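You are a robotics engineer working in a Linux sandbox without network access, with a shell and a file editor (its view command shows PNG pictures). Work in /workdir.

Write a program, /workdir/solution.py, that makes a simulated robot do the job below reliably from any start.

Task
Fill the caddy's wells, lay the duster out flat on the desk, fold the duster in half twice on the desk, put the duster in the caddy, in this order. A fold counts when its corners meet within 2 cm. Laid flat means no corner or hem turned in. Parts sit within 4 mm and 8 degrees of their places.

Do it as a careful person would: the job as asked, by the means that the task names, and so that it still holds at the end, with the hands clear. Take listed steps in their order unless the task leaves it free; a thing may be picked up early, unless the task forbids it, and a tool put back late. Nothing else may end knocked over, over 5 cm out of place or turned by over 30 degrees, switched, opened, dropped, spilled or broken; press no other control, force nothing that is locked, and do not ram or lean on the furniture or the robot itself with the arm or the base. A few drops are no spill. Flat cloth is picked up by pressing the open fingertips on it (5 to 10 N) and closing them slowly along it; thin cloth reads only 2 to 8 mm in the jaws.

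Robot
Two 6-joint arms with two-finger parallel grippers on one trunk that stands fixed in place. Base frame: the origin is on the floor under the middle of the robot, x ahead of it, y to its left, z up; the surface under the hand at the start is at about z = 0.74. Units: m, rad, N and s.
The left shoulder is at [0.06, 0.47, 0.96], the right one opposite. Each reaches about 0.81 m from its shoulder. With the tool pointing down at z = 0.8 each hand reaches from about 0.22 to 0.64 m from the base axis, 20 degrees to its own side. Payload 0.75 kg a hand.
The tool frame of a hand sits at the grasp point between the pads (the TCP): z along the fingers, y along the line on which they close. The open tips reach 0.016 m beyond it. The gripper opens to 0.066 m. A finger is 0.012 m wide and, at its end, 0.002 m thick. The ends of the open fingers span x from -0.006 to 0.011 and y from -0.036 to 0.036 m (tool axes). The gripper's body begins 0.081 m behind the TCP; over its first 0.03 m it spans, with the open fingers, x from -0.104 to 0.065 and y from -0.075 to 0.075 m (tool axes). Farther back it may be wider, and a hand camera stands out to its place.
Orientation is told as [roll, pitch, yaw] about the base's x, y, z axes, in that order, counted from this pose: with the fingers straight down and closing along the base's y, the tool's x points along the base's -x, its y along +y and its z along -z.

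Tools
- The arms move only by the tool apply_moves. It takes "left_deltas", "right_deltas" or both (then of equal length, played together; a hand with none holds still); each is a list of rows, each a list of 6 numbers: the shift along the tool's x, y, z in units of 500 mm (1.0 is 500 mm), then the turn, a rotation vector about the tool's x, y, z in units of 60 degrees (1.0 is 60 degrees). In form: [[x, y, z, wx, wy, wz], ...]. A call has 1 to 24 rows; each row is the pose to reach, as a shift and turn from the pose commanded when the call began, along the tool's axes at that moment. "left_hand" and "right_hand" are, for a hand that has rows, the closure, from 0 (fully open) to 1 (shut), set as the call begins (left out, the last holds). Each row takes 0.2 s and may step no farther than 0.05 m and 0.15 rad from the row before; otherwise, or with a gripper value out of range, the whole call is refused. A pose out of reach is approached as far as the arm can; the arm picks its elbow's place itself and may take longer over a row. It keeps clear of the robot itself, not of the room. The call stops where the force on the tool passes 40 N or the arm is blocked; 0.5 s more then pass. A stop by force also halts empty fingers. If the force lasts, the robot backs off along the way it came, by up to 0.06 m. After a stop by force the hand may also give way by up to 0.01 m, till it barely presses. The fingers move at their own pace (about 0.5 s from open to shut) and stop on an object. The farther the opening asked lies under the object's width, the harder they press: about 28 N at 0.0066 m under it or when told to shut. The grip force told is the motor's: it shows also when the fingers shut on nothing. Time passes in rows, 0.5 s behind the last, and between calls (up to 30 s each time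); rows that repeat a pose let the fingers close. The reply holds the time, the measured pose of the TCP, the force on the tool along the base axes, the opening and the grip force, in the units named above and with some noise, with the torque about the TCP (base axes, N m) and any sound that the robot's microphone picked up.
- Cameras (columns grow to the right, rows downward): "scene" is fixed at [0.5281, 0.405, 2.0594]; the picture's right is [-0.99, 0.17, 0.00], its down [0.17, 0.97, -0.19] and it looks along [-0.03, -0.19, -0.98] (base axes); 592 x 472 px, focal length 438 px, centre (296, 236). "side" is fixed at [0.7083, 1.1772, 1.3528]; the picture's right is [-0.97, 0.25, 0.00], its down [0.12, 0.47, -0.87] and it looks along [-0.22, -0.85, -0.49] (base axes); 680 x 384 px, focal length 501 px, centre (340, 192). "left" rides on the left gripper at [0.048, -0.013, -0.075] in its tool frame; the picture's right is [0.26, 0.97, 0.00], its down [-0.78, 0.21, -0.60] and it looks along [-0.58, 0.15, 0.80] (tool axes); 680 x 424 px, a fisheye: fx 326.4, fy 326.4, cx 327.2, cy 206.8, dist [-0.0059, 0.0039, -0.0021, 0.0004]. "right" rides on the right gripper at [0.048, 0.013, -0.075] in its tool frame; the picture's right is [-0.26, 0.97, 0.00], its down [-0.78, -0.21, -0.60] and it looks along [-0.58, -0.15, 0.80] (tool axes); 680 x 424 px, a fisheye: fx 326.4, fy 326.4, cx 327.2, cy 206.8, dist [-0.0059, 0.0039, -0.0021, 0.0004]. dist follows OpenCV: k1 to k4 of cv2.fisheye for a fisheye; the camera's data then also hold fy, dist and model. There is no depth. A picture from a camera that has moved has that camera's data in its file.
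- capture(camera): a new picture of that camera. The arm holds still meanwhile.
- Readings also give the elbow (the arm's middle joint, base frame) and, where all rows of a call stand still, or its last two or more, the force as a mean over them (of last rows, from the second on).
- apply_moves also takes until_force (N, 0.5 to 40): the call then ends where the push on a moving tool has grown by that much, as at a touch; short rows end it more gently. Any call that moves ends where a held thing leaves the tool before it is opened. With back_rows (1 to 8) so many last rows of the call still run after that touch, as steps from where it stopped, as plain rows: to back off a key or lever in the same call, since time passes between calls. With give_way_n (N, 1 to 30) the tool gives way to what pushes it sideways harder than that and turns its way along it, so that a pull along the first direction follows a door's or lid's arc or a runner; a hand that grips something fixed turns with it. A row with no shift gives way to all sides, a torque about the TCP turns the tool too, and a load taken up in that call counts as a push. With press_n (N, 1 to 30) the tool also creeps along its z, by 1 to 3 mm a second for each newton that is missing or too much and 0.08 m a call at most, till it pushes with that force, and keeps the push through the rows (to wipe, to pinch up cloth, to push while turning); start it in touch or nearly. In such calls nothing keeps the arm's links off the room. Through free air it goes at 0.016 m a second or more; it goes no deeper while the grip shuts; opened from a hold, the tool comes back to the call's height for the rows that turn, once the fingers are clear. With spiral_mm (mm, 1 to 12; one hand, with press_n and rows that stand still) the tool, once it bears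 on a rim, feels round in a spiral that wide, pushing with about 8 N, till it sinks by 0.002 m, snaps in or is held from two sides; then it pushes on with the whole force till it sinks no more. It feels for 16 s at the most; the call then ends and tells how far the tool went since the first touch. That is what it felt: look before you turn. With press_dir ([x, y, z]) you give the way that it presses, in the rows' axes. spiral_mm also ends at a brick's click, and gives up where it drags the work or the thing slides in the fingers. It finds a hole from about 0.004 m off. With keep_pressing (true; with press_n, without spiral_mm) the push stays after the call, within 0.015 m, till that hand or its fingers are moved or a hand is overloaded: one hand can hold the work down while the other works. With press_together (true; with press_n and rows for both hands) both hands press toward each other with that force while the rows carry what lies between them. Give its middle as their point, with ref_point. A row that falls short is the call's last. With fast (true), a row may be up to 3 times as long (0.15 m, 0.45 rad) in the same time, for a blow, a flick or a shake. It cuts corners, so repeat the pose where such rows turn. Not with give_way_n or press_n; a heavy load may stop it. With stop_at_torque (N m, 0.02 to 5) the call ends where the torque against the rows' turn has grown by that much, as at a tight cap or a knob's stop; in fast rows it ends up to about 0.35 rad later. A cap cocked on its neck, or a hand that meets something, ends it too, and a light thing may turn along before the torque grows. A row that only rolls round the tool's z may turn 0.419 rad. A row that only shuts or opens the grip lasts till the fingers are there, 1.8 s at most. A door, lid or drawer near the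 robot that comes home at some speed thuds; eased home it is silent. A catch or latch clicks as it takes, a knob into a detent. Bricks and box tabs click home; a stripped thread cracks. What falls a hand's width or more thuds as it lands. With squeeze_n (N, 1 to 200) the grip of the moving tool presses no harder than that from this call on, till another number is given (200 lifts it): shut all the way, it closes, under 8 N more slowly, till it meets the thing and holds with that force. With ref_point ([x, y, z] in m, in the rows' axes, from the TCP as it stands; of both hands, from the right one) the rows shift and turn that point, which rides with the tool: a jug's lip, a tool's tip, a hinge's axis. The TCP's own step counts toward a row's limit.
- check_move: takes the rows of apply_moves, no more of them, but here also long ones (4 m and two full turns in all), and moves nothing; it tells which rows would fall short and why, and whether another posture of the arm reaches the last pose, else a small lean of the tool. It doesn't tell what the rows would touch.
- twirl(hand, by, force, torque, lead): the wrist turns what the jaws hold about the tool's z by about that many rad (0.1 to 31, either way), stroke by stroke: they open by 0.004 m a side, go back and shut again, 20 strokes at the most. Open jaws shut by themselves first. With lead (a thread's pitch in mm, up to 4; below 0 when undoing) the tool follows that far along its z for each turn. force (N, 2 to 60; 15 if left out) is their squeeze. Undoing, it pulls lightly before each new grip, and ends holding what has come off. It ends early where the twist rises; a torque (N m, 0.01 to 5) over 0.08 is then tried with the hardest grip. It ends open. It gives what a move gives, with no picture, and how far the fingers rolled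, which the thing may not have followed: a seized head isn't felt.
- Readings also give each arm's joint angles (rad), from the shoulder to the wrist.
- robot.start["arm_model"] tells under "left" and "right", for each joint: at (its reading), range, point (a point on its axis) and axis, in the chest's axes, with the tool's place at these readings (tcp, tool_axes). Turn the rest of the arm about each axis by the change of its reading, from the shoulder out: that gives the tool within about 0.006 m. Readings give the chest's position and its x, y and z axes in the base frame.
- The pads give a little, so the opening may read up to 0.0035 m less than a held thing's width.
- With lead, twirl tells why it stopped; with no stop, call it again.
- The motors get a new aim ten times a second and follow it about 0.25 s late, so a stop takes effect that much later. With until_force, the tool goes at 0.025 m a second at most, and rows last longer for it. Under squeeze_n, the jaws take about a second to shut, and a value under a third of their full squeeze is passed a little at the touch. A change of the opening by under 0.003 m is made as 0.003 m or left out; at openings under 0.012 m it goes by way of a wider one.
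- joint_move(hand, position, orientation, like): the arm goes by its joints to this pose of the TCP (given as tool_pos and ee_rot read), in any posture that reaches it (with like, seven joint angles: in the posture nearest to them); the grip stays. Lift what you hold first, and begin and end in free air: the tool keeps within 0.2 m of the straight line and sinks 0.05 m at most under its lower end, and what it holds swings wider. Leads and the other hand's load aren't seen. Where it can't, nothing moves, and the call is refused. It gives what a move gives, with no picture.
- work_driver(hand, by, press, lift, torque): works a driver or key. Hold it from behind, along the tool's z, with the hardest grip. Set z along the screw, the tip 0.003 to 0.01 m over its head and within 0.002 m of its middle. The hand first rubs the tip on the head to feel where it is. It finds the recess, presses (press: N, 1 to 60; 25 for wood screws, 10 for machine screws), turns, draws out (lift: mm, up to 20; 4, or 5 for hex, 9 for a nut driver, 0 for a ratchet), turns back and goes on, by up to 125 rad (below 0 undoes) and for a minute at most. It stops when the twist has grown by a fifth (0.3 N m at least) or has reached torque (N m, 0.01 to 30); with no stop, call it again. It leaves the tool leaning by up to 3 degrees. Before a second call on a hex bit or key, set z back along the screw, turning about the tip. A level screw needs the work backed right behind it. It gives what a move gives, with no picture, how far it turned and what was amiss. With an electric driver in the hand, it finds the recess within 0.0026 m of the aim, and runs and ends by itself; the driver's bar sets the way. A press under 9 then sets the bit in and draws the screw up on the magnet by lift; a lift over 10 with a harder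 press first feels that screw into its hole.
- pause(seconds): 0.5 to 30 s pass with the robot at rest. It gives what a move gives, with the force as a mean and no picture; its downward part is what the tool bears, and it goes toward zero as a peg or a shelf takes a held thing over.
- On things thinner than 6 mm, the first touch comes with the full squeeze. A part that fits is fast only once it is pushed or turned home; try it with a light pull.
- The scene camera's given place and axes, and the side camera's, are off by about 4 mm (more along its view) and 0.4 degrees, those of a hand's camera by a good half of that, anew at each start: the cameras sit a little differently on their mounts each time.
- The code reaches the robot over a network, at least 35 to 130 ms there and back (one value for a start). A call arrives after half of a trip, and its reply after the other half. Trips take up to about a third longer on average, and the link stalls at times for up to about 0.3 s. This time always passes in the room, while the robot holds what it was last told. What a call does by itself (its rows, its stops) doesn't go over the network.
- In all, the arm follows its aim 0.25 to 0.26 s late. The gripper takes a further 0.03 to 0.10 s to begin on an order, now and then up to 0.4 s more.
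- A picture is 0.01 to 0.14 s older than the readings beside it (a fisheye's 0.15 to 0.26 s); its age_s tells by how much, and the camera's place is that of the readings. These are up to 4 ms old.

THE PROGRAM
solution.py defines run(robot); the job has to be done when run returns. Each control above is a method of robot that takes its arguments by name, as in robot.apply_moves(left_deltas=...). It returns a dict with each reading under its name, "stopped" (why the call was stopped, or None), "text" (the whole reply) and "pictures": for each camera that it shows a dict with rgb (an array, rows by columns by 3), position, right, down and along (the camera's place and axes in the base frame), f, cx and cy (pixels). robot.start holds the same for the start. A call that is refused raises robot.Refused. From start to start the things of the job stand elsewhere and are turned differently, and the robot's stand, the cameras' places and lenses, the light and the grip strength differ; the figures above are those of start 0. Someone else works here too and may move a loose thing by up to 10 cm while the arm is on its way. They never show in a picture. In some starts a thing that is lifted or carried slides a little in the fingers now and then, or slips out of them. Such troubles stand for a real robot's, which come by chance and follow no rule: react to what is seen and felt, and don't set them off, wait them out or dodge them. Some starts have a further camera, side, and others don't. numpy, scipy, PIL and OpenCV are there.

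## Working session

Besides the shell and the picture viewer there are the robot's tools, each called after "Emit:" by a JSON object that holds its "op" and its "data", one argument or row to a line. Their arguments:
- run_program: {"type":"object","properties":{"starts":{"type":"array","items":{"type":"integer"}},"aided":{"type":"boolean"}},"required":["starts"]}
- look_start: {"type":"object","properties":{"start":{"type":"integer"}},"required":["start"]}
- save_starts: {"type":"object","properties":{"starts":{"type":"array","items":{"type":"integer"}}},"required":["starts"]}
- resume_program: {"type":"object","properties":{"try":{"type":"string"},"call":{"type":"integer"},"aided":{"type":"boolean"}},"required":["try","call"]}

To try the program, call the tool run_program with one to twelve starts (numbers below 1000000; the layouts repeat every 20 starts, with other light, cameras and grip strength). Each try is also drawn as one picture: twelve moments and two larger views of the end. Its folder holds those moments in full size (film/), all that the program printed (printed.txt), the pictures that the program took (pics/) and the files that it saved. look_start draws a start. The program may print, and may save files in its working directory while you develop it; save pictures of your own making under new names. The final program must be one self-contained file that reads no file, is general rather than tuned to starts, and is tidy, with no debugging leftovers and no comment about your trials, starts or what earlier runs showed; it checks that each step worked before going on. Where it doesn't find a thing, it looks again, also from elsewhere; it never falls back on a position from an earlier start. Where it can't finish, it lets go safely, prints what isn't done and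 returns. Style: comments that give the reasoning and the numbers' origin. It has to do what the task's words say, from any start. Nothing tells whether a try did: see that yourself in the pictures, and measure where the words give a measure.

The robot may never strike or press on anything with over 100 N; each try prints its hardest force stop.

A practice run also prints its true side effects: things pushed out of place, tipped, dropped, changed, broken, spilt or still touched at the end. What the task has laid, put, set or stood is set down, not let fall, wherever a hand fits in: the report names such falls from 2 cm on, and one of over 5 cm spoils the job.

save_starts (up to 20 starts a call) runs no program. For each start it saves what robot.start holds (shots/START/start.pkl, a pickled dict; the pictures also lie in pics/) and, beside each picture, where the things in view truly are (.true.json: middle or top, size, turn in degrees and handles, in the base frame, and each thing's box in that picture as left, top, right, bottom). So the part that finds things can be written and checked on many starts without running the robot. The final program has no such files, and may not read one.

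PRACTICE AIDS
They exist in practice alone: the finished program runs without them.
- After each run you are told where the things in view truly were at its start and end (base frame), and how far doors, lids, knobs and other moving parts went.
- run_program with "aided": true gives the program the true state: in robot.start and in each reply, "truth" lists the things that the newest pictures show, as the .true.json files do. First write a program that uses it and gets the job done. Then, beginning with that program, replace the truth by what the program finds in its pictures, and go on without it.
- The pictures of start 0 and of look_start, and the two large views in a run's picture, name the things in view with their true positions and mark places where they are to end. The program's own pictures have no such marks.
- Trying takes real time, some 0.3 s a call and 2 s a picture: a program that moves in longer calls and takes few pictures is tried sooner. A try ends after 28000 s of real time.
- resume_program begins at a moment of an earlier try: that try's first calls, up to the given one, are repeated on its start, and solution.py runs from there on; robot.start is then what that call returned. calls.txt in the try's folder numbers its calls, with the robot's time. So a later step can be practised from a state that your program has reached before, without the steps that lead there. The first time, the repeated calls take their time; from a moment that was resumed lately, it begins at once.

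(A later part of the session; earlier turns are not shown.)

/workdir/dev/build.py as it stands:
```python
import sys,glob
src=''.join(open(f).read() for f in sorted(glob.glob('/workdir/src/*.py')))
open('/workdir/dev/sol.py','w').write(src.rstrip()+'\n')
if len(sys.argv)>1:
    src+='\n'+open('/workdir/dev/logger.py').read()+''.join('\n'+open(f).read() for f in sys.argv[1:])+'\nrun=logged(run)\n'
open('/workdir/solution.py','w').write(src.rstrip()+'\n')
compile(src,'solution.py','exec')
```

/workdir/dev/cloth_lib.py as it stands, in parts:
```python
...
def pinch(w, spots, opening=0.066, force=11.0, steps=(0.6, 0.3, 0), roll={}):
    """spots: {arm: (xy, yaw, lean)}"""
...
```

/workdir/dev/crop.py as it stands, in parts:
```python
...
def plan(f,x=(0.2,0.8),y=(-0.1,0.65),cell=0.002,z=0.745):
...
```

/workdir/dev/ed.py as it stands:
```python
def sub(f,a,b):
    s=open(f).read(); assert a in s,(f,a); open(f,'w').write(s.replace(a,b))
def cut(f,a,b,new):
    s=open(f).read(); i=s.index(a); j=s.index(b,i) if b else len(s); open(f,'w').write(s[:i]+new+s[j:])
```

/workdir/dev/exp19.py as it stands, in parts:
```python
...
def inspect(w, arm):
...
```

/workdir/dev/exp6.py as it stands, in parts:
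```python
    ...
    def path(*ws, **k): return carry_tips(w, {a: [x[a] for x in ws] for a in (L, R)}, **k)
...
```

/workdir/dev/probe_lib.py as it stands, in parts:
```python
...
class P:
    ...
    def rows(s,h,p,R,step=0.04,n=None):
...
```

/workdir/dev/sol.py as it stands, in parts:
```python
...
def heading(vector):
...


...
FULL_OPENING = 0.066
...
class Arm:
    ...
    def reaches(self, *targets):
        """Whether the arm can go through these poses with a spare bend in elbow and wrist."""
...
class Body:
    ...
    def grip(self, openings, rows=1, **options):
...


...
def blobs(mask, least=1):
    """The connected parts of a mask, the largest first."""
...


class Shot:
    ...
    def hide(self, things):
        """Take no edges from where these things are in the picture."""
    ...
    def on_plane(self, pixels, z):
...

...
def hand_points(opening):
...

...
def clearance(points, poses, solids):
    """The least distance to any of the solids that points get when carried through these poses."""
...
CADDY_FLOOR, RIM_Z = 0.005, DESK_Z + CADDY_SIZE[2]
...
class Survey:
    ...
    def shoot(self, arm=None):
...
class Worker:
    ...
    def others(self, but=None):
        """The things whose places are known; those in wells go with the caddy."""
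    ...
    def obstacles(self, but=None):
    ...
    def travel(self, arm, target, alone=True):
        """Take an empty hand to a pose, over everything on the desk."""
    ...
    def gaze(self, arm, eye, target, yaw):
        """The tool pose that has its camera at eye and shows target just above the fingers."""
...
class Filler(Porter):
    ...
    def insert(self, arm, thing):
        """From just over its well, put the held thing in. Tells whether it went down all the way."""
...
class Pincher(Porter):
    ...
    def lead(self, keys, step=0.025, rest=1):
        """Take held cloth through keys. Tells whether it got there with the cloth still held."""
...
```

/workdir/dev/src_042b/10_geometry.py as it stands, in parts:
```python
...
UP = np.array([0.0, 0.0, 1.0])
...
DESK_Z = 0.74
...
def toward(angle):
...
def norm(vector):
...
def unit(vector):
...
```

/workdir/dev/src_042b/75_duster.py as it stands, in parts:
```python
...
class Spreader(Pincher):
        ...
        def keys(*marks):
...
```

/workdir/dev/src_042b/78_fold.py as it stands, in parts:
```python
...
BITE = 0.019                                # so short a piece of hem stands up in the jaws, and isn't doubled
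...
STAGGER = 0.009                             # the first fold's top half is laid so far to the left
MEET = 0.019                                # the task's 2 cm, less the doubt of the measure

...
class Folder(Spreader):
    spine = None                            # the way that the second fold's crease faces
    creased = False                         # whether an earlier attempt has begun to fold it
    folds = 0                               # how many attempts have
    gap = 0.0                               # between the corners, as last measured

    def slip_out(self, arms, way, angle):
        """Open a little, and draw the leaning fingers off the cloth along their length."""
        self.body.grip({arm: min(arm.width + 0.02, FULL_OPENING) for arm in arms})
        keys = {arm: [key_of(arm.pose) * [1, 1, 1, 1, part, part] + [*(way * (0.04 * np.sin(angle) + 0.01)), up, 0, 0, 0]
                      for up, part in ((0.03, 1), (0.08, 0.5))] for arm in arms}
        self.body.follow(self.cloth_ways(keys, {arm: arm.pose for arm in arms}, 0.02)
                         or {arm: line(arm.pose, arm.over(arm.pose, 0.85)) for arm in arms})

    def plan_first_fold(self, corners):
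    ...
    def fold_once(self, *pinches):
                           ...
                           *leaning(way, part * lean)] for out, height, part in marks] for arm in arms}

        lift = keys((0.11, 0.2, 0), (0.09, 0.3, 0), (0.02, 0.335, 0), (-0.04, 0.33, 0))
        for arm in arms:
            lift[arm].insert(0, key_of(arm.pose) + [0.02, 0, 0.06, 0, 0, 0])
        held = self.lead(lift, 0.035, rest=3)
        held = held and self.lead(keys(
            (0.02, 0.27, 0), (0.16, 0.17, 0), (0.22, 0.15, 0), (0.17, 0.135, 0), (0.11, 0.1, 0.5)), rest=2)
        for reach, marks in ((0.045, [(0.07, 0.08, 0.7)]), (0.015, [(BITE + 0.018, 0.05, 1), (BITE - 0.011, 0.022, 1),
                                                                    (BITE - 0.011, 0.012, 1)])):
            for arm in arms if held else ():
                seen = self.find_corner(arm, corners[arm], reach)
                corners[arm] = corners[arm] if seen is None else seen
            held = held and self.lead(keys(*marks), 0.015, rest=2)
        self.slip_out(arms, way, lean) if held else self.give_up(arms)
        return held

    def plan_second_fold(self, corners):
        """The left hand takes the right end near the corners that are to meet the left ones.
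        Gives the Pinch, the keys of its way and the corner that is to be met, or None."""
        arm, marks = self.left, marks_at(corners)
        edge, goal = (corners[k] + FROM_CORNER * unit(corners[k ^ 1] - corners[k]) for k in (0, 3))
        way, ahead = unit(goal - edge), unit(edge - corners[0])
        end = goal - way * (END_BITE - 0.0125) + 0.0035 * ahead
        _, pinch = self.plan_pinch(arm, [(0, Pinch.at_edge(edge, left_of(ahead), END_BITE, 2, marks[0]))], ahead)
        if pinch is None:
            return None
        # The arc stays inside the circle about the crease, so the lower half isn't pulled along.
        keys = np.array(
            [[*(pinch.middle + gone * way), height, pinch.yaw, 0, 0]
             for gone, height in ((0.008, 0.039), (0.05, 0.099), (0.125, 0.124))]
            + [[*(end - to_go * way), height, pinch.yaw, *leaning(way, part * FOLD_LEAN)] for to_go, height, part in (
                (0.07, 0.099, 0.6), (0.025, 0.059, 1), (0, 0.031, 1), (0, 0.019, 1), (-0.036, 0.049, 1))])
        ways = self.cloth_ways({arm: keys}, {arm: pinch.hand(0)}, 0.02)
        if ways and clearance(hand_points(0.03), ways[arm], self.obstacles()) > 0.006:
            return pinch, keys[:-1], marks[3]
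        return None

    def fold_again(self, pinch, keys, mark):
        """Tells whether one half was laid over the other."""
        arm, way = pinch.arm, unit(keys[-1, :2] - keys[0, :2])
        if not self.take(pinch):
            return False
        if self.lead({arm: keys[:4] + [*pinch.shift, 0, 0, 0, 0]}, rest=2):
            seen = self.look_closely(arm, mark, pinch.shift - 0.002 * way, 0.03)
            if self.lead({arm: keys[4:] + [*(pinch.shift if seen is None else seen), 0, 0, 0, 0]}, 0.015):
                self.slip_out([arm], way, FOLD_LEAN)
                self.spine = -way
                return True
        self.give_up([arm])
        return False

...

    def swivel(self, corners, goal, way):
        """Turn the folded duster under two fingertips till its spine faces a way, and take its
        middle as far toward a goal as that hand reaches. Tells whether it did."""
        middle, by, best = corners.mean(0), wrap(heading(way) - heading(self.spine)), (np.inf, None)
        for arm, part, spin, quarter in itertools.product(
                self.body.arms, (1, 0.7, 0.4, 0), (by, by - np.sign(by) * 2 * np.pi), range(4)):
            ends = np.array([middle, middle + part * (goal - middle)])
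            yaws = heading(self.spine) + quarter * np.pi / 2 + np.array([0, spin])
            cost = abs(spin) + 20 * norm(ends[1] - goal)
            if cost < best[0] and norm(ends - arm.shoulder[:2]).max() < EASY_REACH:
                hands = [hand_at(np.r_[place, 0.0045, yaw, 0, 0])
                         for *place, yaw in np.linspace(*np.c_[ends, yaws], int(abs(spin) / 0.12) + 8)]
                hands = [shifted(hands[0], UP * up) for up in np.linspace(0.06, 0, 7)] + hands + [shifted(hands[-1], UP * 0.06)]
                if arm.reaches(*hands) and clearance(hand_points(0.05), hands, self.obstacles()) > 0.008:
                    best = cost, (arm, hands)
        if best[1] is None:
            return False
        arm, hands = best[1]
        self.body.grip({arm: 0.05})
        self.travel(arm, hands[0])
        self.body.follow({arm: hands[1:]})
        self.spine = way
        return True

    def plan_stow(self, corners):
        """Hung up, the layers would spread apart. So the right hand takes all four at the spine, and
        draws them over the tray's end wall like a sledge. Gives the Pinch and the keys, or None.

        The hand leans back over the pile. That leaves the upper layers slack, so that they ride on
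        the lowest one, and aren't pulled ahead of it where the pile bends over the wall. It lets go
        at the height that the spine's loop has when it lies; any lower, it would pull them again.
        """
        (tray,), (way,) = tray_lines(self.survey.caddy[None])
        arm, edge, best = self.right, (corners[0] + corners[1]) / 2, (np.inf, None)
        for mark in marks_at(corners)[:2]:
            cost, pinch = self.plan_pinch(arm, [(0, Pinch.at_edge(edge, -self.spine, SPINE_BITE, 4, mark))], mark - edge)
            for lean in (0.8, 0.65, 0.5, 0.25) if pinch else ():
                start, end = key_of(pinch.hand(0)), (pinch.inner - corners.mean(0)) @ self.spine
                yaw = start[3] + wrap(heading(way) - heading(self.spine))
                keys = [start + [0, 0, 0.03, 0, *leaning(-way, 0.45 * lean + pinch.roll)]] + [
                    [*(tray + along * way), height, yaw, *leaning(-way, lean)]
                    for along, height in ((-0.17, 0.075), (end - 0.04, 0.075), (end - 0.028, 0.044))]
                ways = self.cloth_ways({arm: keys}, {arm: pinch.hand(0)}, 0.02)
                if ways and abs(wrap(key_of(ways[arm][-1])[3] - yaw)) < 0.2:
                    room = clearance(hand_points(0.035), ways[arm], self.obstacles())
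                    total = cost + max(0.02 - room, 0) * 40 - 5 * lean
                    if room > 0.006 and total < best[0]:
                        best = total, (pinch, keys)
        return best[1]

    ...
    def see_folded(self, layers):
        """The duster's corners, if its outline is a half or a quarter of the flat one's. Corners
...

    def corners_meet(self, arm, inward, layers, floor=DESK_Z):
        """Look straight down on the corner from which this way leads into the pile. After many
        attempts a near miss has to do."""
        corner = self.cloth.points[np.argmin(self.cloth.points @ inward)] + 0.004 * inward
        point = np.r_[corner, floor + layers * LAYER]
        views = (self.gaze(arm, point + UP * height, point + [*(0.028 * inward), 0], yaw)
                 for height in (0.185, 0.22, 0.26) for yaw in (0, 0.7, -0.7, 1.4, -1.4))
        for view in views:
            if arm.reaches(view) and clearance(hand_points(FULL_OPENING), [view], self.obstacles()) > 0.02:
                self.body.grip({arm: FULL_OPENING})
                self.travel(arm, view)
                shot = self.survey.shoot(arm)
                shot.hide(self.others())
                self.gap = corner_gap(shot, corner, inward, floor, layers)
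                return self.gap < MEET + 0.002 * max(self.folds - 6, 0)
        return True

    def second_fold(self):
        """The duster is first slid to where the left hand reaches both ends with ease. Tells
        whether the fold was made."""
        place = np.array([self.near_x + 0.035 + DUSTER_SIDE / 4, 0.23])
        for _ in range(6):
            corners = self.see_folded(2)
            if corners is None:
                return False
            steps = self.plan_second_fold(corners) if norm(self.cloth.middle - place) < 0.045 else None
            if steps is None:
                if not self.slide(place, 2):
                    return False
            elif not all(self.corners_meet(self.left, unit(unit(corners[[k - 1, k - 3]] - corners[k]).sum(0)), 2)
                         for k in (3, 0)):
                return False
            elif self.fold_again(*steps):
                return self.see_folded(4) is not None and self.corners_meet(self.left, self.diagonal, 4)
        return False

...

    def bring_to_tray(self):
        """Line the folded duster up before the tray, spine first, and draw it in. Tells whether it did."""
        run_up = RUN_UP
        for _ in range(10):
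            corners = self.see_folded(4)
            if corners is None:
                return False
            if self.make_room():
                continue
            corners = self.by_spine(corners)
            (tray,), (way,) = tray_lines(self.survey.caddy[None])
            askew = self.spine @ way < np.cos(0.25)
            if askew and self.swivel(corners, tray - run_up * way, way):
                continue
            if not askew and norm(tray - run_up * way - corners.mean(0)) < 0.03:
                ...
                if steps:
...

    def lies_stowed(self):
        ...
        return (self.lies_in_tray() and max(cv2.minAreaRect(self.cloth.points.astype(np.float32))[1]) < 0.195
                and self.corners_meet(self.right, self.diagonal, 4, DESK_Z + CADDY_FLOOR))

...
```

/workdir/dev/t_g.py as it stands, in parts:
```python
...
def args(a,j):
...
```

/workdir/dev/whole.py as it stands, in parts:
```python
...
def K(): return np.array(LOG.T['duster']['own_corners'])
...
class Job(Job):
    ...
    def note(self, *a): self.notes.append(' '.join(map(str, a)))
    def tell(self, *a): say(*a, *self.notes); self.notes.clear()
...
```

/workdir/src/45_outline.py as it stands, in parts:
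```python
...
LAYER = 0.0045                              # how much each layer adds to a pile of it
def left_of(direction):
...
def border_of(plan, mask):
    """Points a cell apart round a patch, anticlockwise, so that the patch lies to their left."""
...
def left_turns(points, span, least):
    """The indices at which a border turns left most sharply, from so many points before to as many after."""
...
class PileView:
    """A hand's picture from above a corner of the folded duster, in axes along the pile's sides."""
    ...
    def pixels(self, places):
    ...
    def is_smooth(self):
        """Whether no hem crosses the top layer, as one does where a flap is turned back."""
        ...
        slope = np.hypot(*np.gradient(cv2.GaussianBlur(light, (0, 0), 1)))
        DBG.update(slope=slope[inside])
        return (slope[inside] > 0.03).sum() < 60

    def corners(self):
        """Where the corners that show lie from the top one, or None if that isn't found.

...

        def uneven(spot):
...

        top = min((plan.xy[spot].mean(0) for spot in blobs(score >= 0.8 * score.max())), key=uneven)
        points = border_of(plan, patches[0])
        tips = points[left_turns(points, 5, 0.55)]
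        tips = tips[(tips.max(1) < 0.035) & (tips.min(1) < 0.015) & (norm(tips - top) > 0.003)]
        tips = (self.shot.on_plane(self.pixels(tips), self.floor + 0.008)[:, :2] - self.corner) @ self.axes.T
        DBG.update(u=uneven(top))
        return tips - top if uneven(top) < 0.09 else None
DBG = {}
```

View /tmp/m.png

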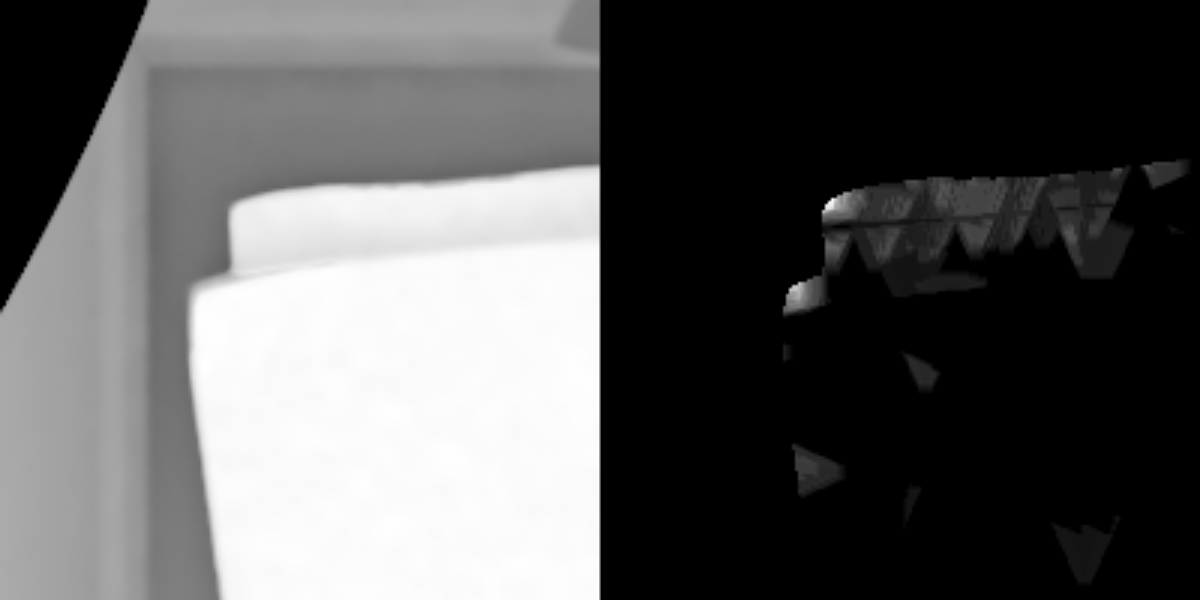

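```bash
cd /workdir; cat > /tmp/ed2.py <<'EOF'
import sys; sys.path.insert(0,'/workdir/dev')
from ed import *
o='/workdir/src/45_outline.py'; f='/workdir/src/78_fold.py'
cut(o,'        top = min((plan.xy[spot]','@@' if 0 else None,'''        points = border_of(plan, patches[0])
        tips = points[left_turns(points, 5, 0.55)]
        for part in (0.8, 0.6):
            top = min((plan.xy[spot].mean(0) for spot in blobs(score >= part * score.max())), key=uneven)
            if uneven(top) < 0.09:          # a flat layer has 0.02 to 0.06
                tips = tips[(tips.max(1) < 0.035) & (tips.min(1) < 0.015) & (norm(tips - top) > 0.003)]
                tips = self.shot.on_plane(self.pixels(tips), self.floor + 0.008)[:, :2]
                return (tips - self.corner) @ self.axes.T - top
        return None


''')
sub(o,'''        DBG.update(slope=slope[inside])
        return (slope[inside] > 0.03).sum() < 60''','''        return (slope[inside] > 0.045).sum() < 50       # the nap and soft waves stay under 0.04 a cell''')
sub(f,'MEET = 0.019  ','MEET = 0.0195 ')
sub(f,'''    gap = 0.0                               # between the corners, as last measured
''','''    gap = 0.0                               # between the corners, as last measured
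    inset = 0.0                             # by how much the first fold's upper left corner falls short
''')
sub(f,'''(BITE - 0.011, 0.022, 1),
                                                                    (BITE - 0.011, 0.012, 1)''','''(BITE - 0.014, 0.022, 1),
                                                                    (BITE - 0.014, 0.012, 1)''')
sub(f,'END_BITE - 0.0125','END_BITE - 0.0115')
sub(f,'''            if self.lead({arm: keys[4:] + [*(pinch.shift if seen is None else seen), 0, 0, 0, 0]}, 0.015):
''','''            # The outline shows the outer one of the two corners there; the aim is between them.
            shift = (pinch.shift if seen is None else seen) + 0.4 * self.inset * toward(pinch.yaw)
            if self.lead({arm: keys[4:] + [*shift, 0, 0, 0, 0]}, 0.015):
''')
sub(f,'+ 0.0035 * ahead','+ 0.0025 * ahead')
sub(f,'(end - 0.04, 0.075), (end - 0.028, 0.044)','(end - 0.033, 0.075), (end - 0.021, 0.044)')
cut(f,'    def corners_meet(','    def second_fold(','''    def inspect(self, arm, inward, layers, floor=DESK_Z):
        """Look straight down on the corner from which this way leads into the pile. Gives where the
        lower corners lie from the top one, or None if the top layer doesn't lie flat."""
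        corner = self.cloth.points[np.argmin(self.cloth.points @ inward)] + 0.004 * inward
        point = np.r_[corner, floor + layers * LAYER]
        views = (self.gaze(arm, point + UP * height, point + [*(0.028 * inward), 0], yaw)
                 for height in (0.185, 0.22, 0.26) for yaw in (0, 0.7, -0.7, 1.4, -1.4))
        for view in views:
            if arm.reaches(view) and clearance(hand_points(FULL_OPENING), [view], self.obstacles()) > 0.02:
                self.body.grip({arm: FULL_OPENING})
                self.travel(arm, view)
                shot = self.survey.shoot(arm)
                shot.hide(self.others())
                pile = PileView(shot, corner, inward, floor, layers)
                return pile.corners() if pile.is_smooth() else None
        return np.zeros((0, 2))

    def meet(self, lower):
        """Whether these corners meet the top one and each other. After many attempts a near miss
        has to do."""
        if lower is None:
            return False
        places = np.vstack([lower, (0, 0)])
        self.gap = norm(places[:, None] - places).max()
        return self.gap < MEET + 0.002 * max(self.folds - 6, 0)

    def pairs_meet(self, corners):
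        """Whether the first fold's corners meet at both ends."""
        inward = unit(unit(np.roll(corners, 1, 0) - corners) + unit(np.roll(corners, -1, 0) - corners))
        lower = self.inspect(self.left, inward[3], 2)
        if not self.meet(lower):
            return False
        self.inset = -lower[:, 1].min(initial=0)
        return self.meet(self.inspect(self.left, inward[0], 2))

    def all_four_meet(self, arm, floor=DESK_Z):
        """The second layer's corner is mostly hidden, but lies as far in as the first fold left it."""
        lower = self.inspect(arm, unit(self.spine + left_of(self.spine)), 4, floor)
        if lower is not None and len(lower):
            lower = np.vstack([lower, lower.min(0) + (0.003, self.inset)])
        return self.meet(lower)

''')
cut(f,'            elif not all(self.corners_meet','    def bring_to_tray','''            elif not self.pairs_meet(corners):
                return False
            elif self.fold_again(*steps):
                return self.see_folded(4) is not None and self.all_four_meet(self.left)
        return False

''')
sub(f,'self.corners_meet(self.right, self.diagonal, 4, DESK_Z + CADDY_FLOOR)','self.all_four_meet(self.right, DESK_Z + CADDY_FLOOR)')
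w='/workdir/dev/whole.py'
cut(w,'    def corners_meet(','    def swivel','''    def inspect(self, arm, inward, layers, *a):
        n = len(LOG.log); r = super().inspect(arm, inward, layers, *a); k = K()[:, :2]
        if layers == 2: k = k[np.argsort(k @ inward)[:2]]
        self.last = 'G%d:%.0f/' % (len(LOG.log) - 1, norm(k[:, None] - k).max() * 1000) if len(LOG.log) > n else 'NOVIEW'; return r
    def meet(self, lower):
        ok = super().meet(lower); self.note(self.last + ('infu' if lower is None else '%.0fu' % (self.gap * 1000)) + ('' if ok else 'X')); return ok
''')
EOF
python3 /tmp/ed2.py; python3 dev/build.py; grep -n "DBG\|diagonal\|corners_meet\|corner_gap" src/*.py; cat src/90_job.py; cat src/75_duster.py; grep -n "^def unit" -A4 src/10_geometry.py
```

```text
# ---------------------------------------------------------------------------------------------
# The job
# ---------------------------------------------------------------------------------------------
class Job(Filler, Folder):
    def put_caddy_back(self):
        self.overview()
        now, home = self.survey.caddy, self.home.copy()
        home[2] = now[2] + wrap(home[2] - now[2])
        if not self.slide_caddy(home, 0.015):
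            raise Trouble("the caddy doesn't follow the hand")

    def attempt(self, step, times):
        """Each step begins by looking, so it can be begun anew, whatever has broken it off.
        Gives what did so the last time, or None once it is done."""
        for _ in range(times):
            try:
                if any(arm.grips for arm in self.body.arms):
                    self.put_down()
                return step()
            except Exception as error:
                trouble = error
        return trouble


def run(robot):
    job = Job(robot)
    steps = [("finding the desk and the caddy", job.calibrate, 2), ("filling the wells", job.fill_wells, 3),
             ("spreading, folding and stowing the duster", job.do_duster, 12)]
    for k, (_, step, times) in enumerate(steps):
        if trouble := job.attempt(step, times):
            print(f"Not done: {'; '.join(name for name, *_ in steps[k:])} ({trouble}).")
            break
    if job.home is not None and (trouble := job.attempt(job.put_caddy_back, 3)):
        print(f"Not done: putting the caddy back ({trouble}).")
    job.attempt(lambda: job.park(job.left, job.right), 2)
# ---------------------------------------------------------------------------------------------
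# Spreading the duster
# ---------------------------------------------------------------------------------------------
def sides_of(corners):
    return norm(np.roll(corners, -1, 0) - corners)


class Spreader(Pincher):
    def __init__(self, robot):
        super().__init__(robot)
        self.pulled = []                    # the tips that were pulled, so as to try others next
        self.missed = []                    # where the hands have just failed to lift it
        self.areas = []                     # what the duster covered before each move
        self.drags = 0                      # how many moves in a row have only pulled at a tip
        self.slid = False                   # whether the last move only slid it
        self.turn_over = False              # whether the next lay is to turn it over

    def see_duster(self, layers=1):
        for _ in range(3):
            self.cloth = Outline(self.overview(), DESK_Z + layers * LAYER)
            if self.cloth.found:
                return
        raise Trouble("the duster isn't to be seen")

    def rectangle_seen(self, most_short=0.02):
        """The duster's corners, from near right on anticlockwise, if its outline has four clean ones."""
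        corners, short = self.cloth.quadrangle()
        if corners is None or short.max() > most_short:
            return None
        return np.roll(corners, -np.argmin(corners.sum(1)), 0)

    def lies_flat(self, slack):
        """A flat duster shows its whole area and sides to within 1.5 % and 9 mm, and blur takes
        11 mm off its corners. A hem or a corner that is turned in takes off more."""
        corners = self.rectangle_seen(0.012)
        return (corners is not None and self.cloth.area > (0.985 - 0.004 * slack) * DUSTER_SIDE ** 2
                and np.abs(sides_of(corners) - DUSTER_SIDE).max() < 0.009 + 0.0017 * slack)

    def slide(self, goal, layers):
        """Draw the duster's middle toward a goal with a fingertip, as far as a hand can. Tells
        whether one could.

        Cloth clings to cloth more than to the desk, so all layers come along. A pull in line with
        the middle doesn't turn it. If the finger slips, it goes again and bears down harder.
        """
        for deeper in (0, 0.003, 0.006):
            start, points = self.cloth.middle, self.cloth.points
            spot = points[np.argmax(unit(points - start) @ (goal - start))] - 0.035 * unit(goal - start)
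            arms = sorted(self.body.arms, key=lambda arm: norm(spot + (goal - start) / 2 - arm.shoulder[:2]))
            for part, arm in itertools.product((1, 0.7, 0.4), arms):
                by, yaw, low = part * (goal - start), heading(spot - arm.shoulder[:2]), layers * 0.002 - 0.0035 - deeper
                keys = [[*spot, 0.06, yaw], [*spot, low, yaw], [*(spot + by), low, yaw],
                        [*(spot + by - 0.015 * unit(by)), 0.06, yaw]]    # or the bent arm flicks the top layer on
                ways = self.cloth_ways({arm: keys}, {arm: hand_at(np.r_[keys[0], 0, 0])}, 0.01)
                if ways and clearance(hand_points(0), ways[arm], self.obstacles()) > 0.008:
                    break
            else:
                return deeper > 0
            self.body.grip({arm: 0})
            self.travel(arm, ways[arm][0])
            self.body.follow(ways)
            self.see_duster(layers)
            if (self.cloth.middle - start) @ by > 0.5 * by @ by:
                break
        return True

    def hems(self):
        """(doubt, tip, next tip) for the stretches of the outline that may be a hem from corner to corner."""
        found = []
        for a, b in itertools.permutations(self.cloth.tips, 2):
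            outward, inward = self.cloth.bulge(a, b)
            length = norm(b.xy - a.xy)
            if 0.22 < length < DUSTER_SIDE + 0.02 and outward < 0.035:
                again = sum(norm(tip.xy - before) < 0.04 for tip in (a, b) for before in self.missed)
                found.append((a.flaw + b.flaw + max(0.3 - length, 0) / 0.05 + (outward + inward) / 0.025
                              + 0.7 * again, a, b))
        return found

    def plan_lift(self, most_doubt):
        """(Pinches at the two ends of a hem, the hem's length between them, whether it is on the
        duster's far side), or None."""
        best = (np.inf, None)
        for doubt, *tips in self.hems():
            right, left = sorted(tips, key=lambda tip: tip.xy[1])
            if doubt < most_doubt and left.xy[1] - right.xy[1] > 0.1:
                across = left_of(unit(tips[1].xy - tips[0].xy))
                plans = [self.plan_corner(arm, tip, other, across)
                         for arm, tip, other in ((self.right, right, left), (self.left, left, right))]
                cost = doubt + 0.5 * (plans[0][0] + plans[1][0])
                if cost < best[0]:
                    # The blurred tips lie about 3 mm inside the true corners.
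                    held = [pinch.inner for _, pinch in plans]
                    insets = (held[0] - right.xy - held[1] + left.xy) @ unit(left.xy - right.xy)
                    best = cost, ([pinch for _, pinch in plans], DUSTER_SIDE - insets - 0.006, across[0] < 0)
        return best[1]

    def lift_and_lay(self, pinches, span, is_far):
        """Hang the duster up by a hem, and draw it out as it comes down on the desk.

        A hem that was turned in keeps a curl. If the curl is toward the desk it rolls under again,
        so when a lay has failed the next one turns the duster over. If the hands hold such a hem
        (it reads as two layers) they lay it at the far side, and the other one comes in reach.
        """
        if not self.take(*pinches):
            self.missed += [pinch.mark for pinch in pinches]
            return
        arms, self.missed = self.body.arms, []
        doubled = max(arm.width for arm in arms) > 0.0046
        outward = doubled or is_far != self.turn_over
        turned = outward != is_far
        self.turn_over = not (outward or turned)

        def keys(*marks):
            return {arm: [[x, self.flat_y + arm.side * span / 2, height, -arm.side * np.pi / 2] for x, height in marks]
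                    for arm in arms}

        # When turned over, the pinched flap rolls in unless the cloth is taut and is wiped outward.
        way, start = (1, 0.25) if outward else (-1, 0.66)
        end = 0.585 if outward else 0.32 if turned else self.near_x + 2 * INSET
        lift = keys((0.46, 0.3), (start + 0.08 * way, 0.34), (start, 0.32))
        for arm in arms:
            lift[arm].insert(0, key_of(arm.pose) + [0, 0, 0.08, 0, 0, 0])
        if self.lead(lift, 0.035, rest=3) and self.lead(keys(
                (start + 0.06 * way, 0.265), (start + 0.21 * way, 0.12), (end - 0.04 * way, 0.035), (end, 0.01)), 0.03):
            self.let_go(arms, (0.028 * way, 0), 0.005) if turned else self.let_go(arms, (0.015 * way, 0))
        else:
            self.give_up(arms)

    def pull_corner(self, height):
        """Pull a tip away from the heap, which draws a hem straight. Lifted high by its top layer
        alone, the duster falls out of its folds. The best place to pull it to is where the right
        hand can take it. Tells whether a hand could reach a tip."""
        goals = np.array([[self.near_x + 0.07, self.flat_y - 0.15], [0.42, 0.5], [0.62, 0.3]])
        options, high = [], height > 0.1
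        for tip, (k, goal) in itertools.product(self.cloth.tips, enumerate(goals)):
            pull = min((goal - tip.xy) @ unit(tip.xy - self.cloth.middle), 0.25)
            again = sum(norm(tip.xy - before) < 0.03 for before in self.pulled)
            if pull > 0.03 or high:
                options.append((0.6 * tip.flaw - 8 * pull + (k > 0) + 0.7 * again, tip, goal))
        for _, tip, goal in sorted(options, key=lambda option: option[0]):
            ridges = [(20 * depth, Pinch.ridge(tip.xy + depth * tip.inward, toward(heading(tip.inward) + angle),
                                               tip.xy + 0.008 * tip.inward))
                      for depth in (0.045, 0.075) for angle in np.arange(4) * np.pi / 4]
            _, pinch = min((self.plan_pinch(arm, ridges) if high else self.plan_corner(arm, tip)
                            for arm in self.body.arms if norm(goal - arm.shoulder[:2]) < 0.68),
                           key=lambda plan: plan[0])
            if pinch:
                self.pulled.append(tip.xy)
                if self.take(pinch):
                    x, y, _, yaw = key_of(pinch.arm.pose)[:4]
                    start = goal + 0.28 * unit([0.47, self.flat_y + 0.05] - goal) if high else np.array([x, y])
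                    start -= max(norm(start - pinch.arm.shoulder[:2]) - 0.7, 0) * np.array([0, -pinch.arm.side])
                    end = yaw + wrap(heading(start - goal) - heading(tip.inward))
                    if self.lead({pinch.arm: [[x, y, min(height, 0.34), yaw], [*start, height, yaw],
                                              [*goal, 0.03, end], [*goal, 0.008, end]]}):
                        self.let_go([pinch.arm], 0.015 * unit(goal - start))
                    else:
                        self.give_up([pinch.arm])
                return True
        return False

    def shake_out(self):
        self.areas.clear()
        self.turn_over, self.drags = False, 0
        if not (self.pull_corner(0.4) or self.slide(np.array([0.47, self.flat_y + 0.05]), 1)):
            raise Trouble("no hand can take hold of the duster")

    def spread_more(self):
        """Make one move toward a flat duster."""
        share, short = self.cloth.area / DUSTER_SIDE ** 2, self.near_x - self.cloth.points[:, 0].min()
        if self.lies_on_caddy():
            return self.shake_out()
        if share > 0.78 and short > 0.025 and not self.slid:
            self.slid = self.slide(self.cloth.middle + [short + 0.008, 0], 1)
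            if self.slid:
                return
        self.slid = False
        self.areas.append(share)
        if len(self.areas) > 2 and share < min(self.areas[-3] + 0.04, 0.7):
            return self.shake_out()
        plan = self.plan_lift(4.2 + 0.4 * len(self.pulled))
        self.drags = 0 if plan else self.drags + 1
        if plan:
            self.lift_and_lay(*plan)
        elif self.drags > 4 or not self.pull_corner(0.035):
            self.shake_out()

    def spread(self, plan):
        """Lay the duster out flat, so that the next step can be planned; gives that plan. The
        more often it has come close, the less is asked of it."""
        near_misses = 0
        self.pulled, self.missed, self.areas = [], [], []
        for _ in range(40):
            self.see_duster()
            if not self.lies_on_caddy() and self.make_room():
                continue
            if self.lies_flat(min(near_misses, 4)):
                steps = plan(self.rectangle_seen())
                if steps:
                    return steps
                if not self.slid and self.slide(np.array([self.near_x + 0.008 + DUSTER_SIDE / 2, self.flat_y]), 1):
                    self.slid = True
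                    continue
            near_misses += self.lies_flat(7)
            self.spread_more()
        raise Trouble("the duster won't lie flat")

80:def unit(vector):
81-    return vector / (norm(vector)[..., None] + 1e-12)
82-
83-
84-def gap(a, b):
```

```bash
cd /workdir; cat > dev/t_g6.py <<'EOF'
import sys; sys.path.insert(0,'/workdir/dev')
from t_g import *
rng=np.random.default_rng(1); rows=[]
for n,a in enumerate(A):
    for j in range(len(a['G'])):
        sh,c,inw,fl,ly,k=args(a,j); v=PileView(sh,c+rng.normal(0,.003,2),toward(heading(inw)+rng.normal(0,.05)),fl,ly); t=v.corners() if v.is_smooth() else None
        if j==0: inset=-t[:,1].min(initial=0)
        if j>1 and t is not None and len(t): t=np.vstack([t,t.min(0)+(.003,inset)])
        P=None if t is None else np.vstack([t,(0,0)]); rows.append((ly,n+j/10,a['G'][j]['true'],99 if P is None else norm(P[:,None]-P).max()*1000))
for ly in (2,4): print(' '.join('%.1f:%d/%.0f'%r[1:] for r in sorted(rows,key=lambda r:r[3]) if r[0]==ly))
EOF
python3 dev/t_g6.py; cd dev; timeout 500 python3 t_dry8.py 2>&1 | tail -25
```

```text
6.0:11/0 8.0:10/0 11.0:4/0 15.0:5/0 17.0:14/0 22.0:8/0 30.0:4/3 11.1:6/4 29.1:6/5 27.0:4/5 2.0:6/5 18.0:4/5 12.1:7/5 7.0:6/6 19.1:8/7 5.1:7/7 7.1:8/7 24.0:7/7 26.0:8/7 31.1:8/7 1.1:9/7 0.1:9/8 23.0:8/8 25.1:9/8 18.1:9/8 10.0:10/8 27.1:8/9 26.1:11/9 2.1:10/9 20.0:9/10 33.0:9/10 23.1:9/10 28.0:9/10 29.0:10/10 4.1:10/10 31.0:10/10 33.1:10/10 3.1:10/11 25.0:11/11 5.0:11/11 22.1:12/11 16.1:13/11 19.0:12/12 24.1:12/12 30.1:12/12 21.1:13/12 20.1:13/13 8.1:13/13 9.0:13/13 9.1:14/13 14.1:16/14 3.0:14/14 16.0:16/14 0.0:15/15 32.0:15/15 12.0:16/15 21.0:17/15 14.0:17/16 1.0:16/16 13.1:17/16 4.0:17/16 13.0:18/17 32.1:19/20 6.1:21/20 10.1:22/21 28.1:25/24 15.1:25/25 17.1:31/30
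20.2:13/8 2.3:10/8 9.3:14/10 7.2:12/10 20.3:20/11 2.2:13/12 27.2:13/13 18.2:13/13 18.3:12/13 14.2:17/15 13.2:16/15 24.2:16/15 26.2:15/15 5.2:15/16 7.3:16/16 13.3:16/16 29.2:17/17 24.3:14/17 16.2:17/17 3.2:15/17 25.2:16/17 26.3:17/17 23.2:17/18 21.2:18/18 33.3:19/18 25.3:20/18 9.2:19/18 23.3:17/18 1.2:17/19 8.2:19/19 33.2:20/19 30.3:17/19 4.2:21/20 19.2:19/20 31.2:20/21 14.3:18/21 3.3:17/21 29.3:21/21 12.2:25/22 0.2:15/22 12.3:25/23 27.3:23/25 4.3:26/25 5.3:23/25 0.3:21/28 21.3:21/29 11.2:19/30 22.2:17/99 30.2:16/99 32.2:17/99
Traceback (most recent call last):
  File "/workdir/dev/t_dry8.py", line 12, in <module>
    out=[i]; c=rectangle((X+.078,.23),np.array([.155,.32])); out+=[meet(w.left,c,(1,-1),2),meet(w.left,c,(1,1),2)]
                                                                   ~~~~^^^^^^^^^^^^^^^^^^^
  File "/workdir/dev/t_dry8.py", line 11, in meet
    w.cloth=types.SimpleNamespace(points=c,middle=c.mean(0),drawn=None); w.gap=None; w.corners_meet(arm,unit(np.array(inw,float)),*a); return None if w.gap is None else '%.2f/%.1f'%(arm.pose[2,3],key_of(arm.pose)[3])
                                                                                     ^^^^^^^^^^^^^^
AttributeError: 'Job' object has no attribute 'corners_meet'
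```

```bash
cd /workdir/dev; cat t_dry8.py
```

```text
from t_plan import *; from fake import patch; import pickle,sys,types
from sol import *
import sol
S=pickle.load(open('parked.pkl','rb'))
sol.corner_gap=lambda *a:0.01
for i in range(0,20):
    w,T=world(i); patch(w); w.__class__=sol.Job; w.survey.reset('caddy',S[i][1],[1,1,1]); y=w.flat_y; X=w.near_x+.035
    for t in w.things: t.in_well=True
    w.survey.shoot=lambda arm=None: types.SimpleNamespace(hide=lambda x:0)
    def meet(arm,c,inw,*a):
        w.cloth=types.SimpleNamespace(points=c,middle=c.mean(0),drawn=None); w.gap=None; w.corners_meet(arm,unit(np.array(inw,float)),*a); return None if w.gap is None else '%.2f/%.1f'%(arm.pose[2,3],key_of(arm.pose)[3])
    out=[i]; c=rectangle((X+.078,.23),np.array([.155,.32])); out+=[meet(w.left,c,(1,-1),2),meet(w.left,c,(1,1),2)]
    (tray,),(way,)=tray_lines(w.survey.caddy[None]); goal=tray-RUN_UP*way
    c=goal+rectangle((0,0),np.array([.157,.157]))@about_z(heading(way))[:2,:2].T; w.spine=way
    p=w.plan_stow(w.by_spine(c)); out.append(p and ('%.2f'%norm(np.array(p[1][1][4:])),w.stow(*p),np.round(key_of(w.right.pose),2).tolist()))
    out.append(meet(w.right,c-goal+tray,w.diagonal,4,.745))
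    print(*out)
```

```bash
cd /workdir/dev; python3 - <<'EOF'
from ed import *
f='t_dry8.py'
sub(f,'sol.corner_gap=lambda *a:0.01','sol.PileView=lambda *a:types.SimpleNamespace(is_smooth=lambda:False)')
sub(f,'w.gap=None; w.corners_meet(arm,unit(np.array(inw,float)),*a); return None if w.gap is None','r=w.inspect(arm,unit(np.array(inw,float)),*a); return None if r is not None')
sub(f,'w.diagonal','w.spine+left_of(w.spine)')
EOF
timeout 500 python3 t_dry8.py 2>&1 | tail -25
cat >> whole.py <<'EOF'

    def attempt(self, step, times):
        def told():
            try: step()
            except Exception as e:
                self.tell('EXC', repr(e), [] if isinstance(e, Trouble) else [(f.name, f.lineno) for f in traceback.extract_tb(e.__traceback__)][1:]); raise
        return super().attempt(told, min(times, 3))
EOF
cd ..; python3 dev/build.py dev/whole.py; cp -r src dev/src_043
```

```text
0 0.85/-0.0 0.85/0.0 ('0.80', True, [0.53, -0.32, 0.13, 0.49, 0.0, -0.0]) 0.87/-0.0
1 0.85/-0.0 0.85/0.0 ('0.80', True, [0.49, -0.37, 0.13, 0.0, 0.0, -0.0]) 0.87/-0.0
2 0.85/-0.0 0.85/0.0 ('0.80', True, [0.53, -0.32, 0.13, 0.59, 0.0, -0.0]) 0.87/0.0
3 0.85/-0.0 0.85/0.0 ('0.80', True, [0.46, -0.33, 0.13, -0.03, 0.0, -0.0]) 0.87/-0.0
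4 0.85/-0.0 0.85/0.0 ('0.80', True, [0.55, -0.36, 0.13, 0.26, 0.0, -0.0]) 0.87/-0.0
5 0.85/-0.0 0.85/0.0 ('0.80', True, [0.52, -0.35, 0.13, 0.17, 0.0, -0.0]) 0.87/-0.0
6 0.85/-0.0 0.85/0.0 ('0.80', True, [0.54, -0.45, 0.13, 0.44, 0.0, -0.0]) 0.87/-0.0
7 0.85/-0.0 0.85/0.0 ('0.80', True, [0.56, -0.37, 0.13, 0.51, -0.0, 0.0]) 0.87/-0.0
8 0.85/-0.0 0.85/0.0 ('0.80', True, [0.54, -0.33, 0.13, 0.59, 0.0, -0.0]) 0.87/0.0
9 0.85/-0.0 0.85/0.0 ('0.80', True, [0.55, -0.34, 0.13, 0.61, 0.0, -0.0]) 0.87/0.0
10 0.85/-0.0 0.85/0.0 ('0.80', True, [0.54, -0.3, 0.13, 0.16, -0.0, 0.0]) 0.87/-0.0
11 0.85/-0.0 0.85/0.0 ('0.80', True, [0.53, -0.32, 0.13, 0.14, 0.0, -0.0]) 0.87/-0.0
12 0.85/-0.0 0.85/0.0 ('0.80', True, [0.54, -0.32, 0.13, 0.63, 0.0, -0.0]) 0.87/0.0
13 0.85/-0.0 0.85/0.0 ('0.80', True, [0.56, -0.31, 0.13, 0.21, 0.0, -0.0]) 0.87/-0.0
14 0.85/-0.0 0.85/0.0 ('0.80', True, [0.52, -0.32, 0.13, 0.54, 0.0, -0.0]) 0.87/0.0
15 0.85/-0.0 0.85/0.0 ('0.80', True, [0.55, -0.33, 0.13, 0.19, 0.0, -0.0]) 0.87/-0.0
16 0.85/-0.0 0.85/0.0 ('0.80', True, [0.5, -0.29, 0.13, 0.03, 0.0, -0.0]) 0.87/-0.0
17 0.85/-0.0 0.85/0.0 ('0.80', True, [0.55, -0.31, 0.13, 0.17, 0.0, -0.0]) 0.87/-0.0
18 0.85/-0.0 0.85/0.0 ('0.80', True, [0.51, -0.25, 0.13, 0.02, 0.0, -0.0]) 0.87/-0.0
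19 0.85/-0.0 0.85/0.0 ('0.80', True, [0.51, -0.29, 0.13, 0.07, 0.0, -0.0]) 0.87/-0.0
```

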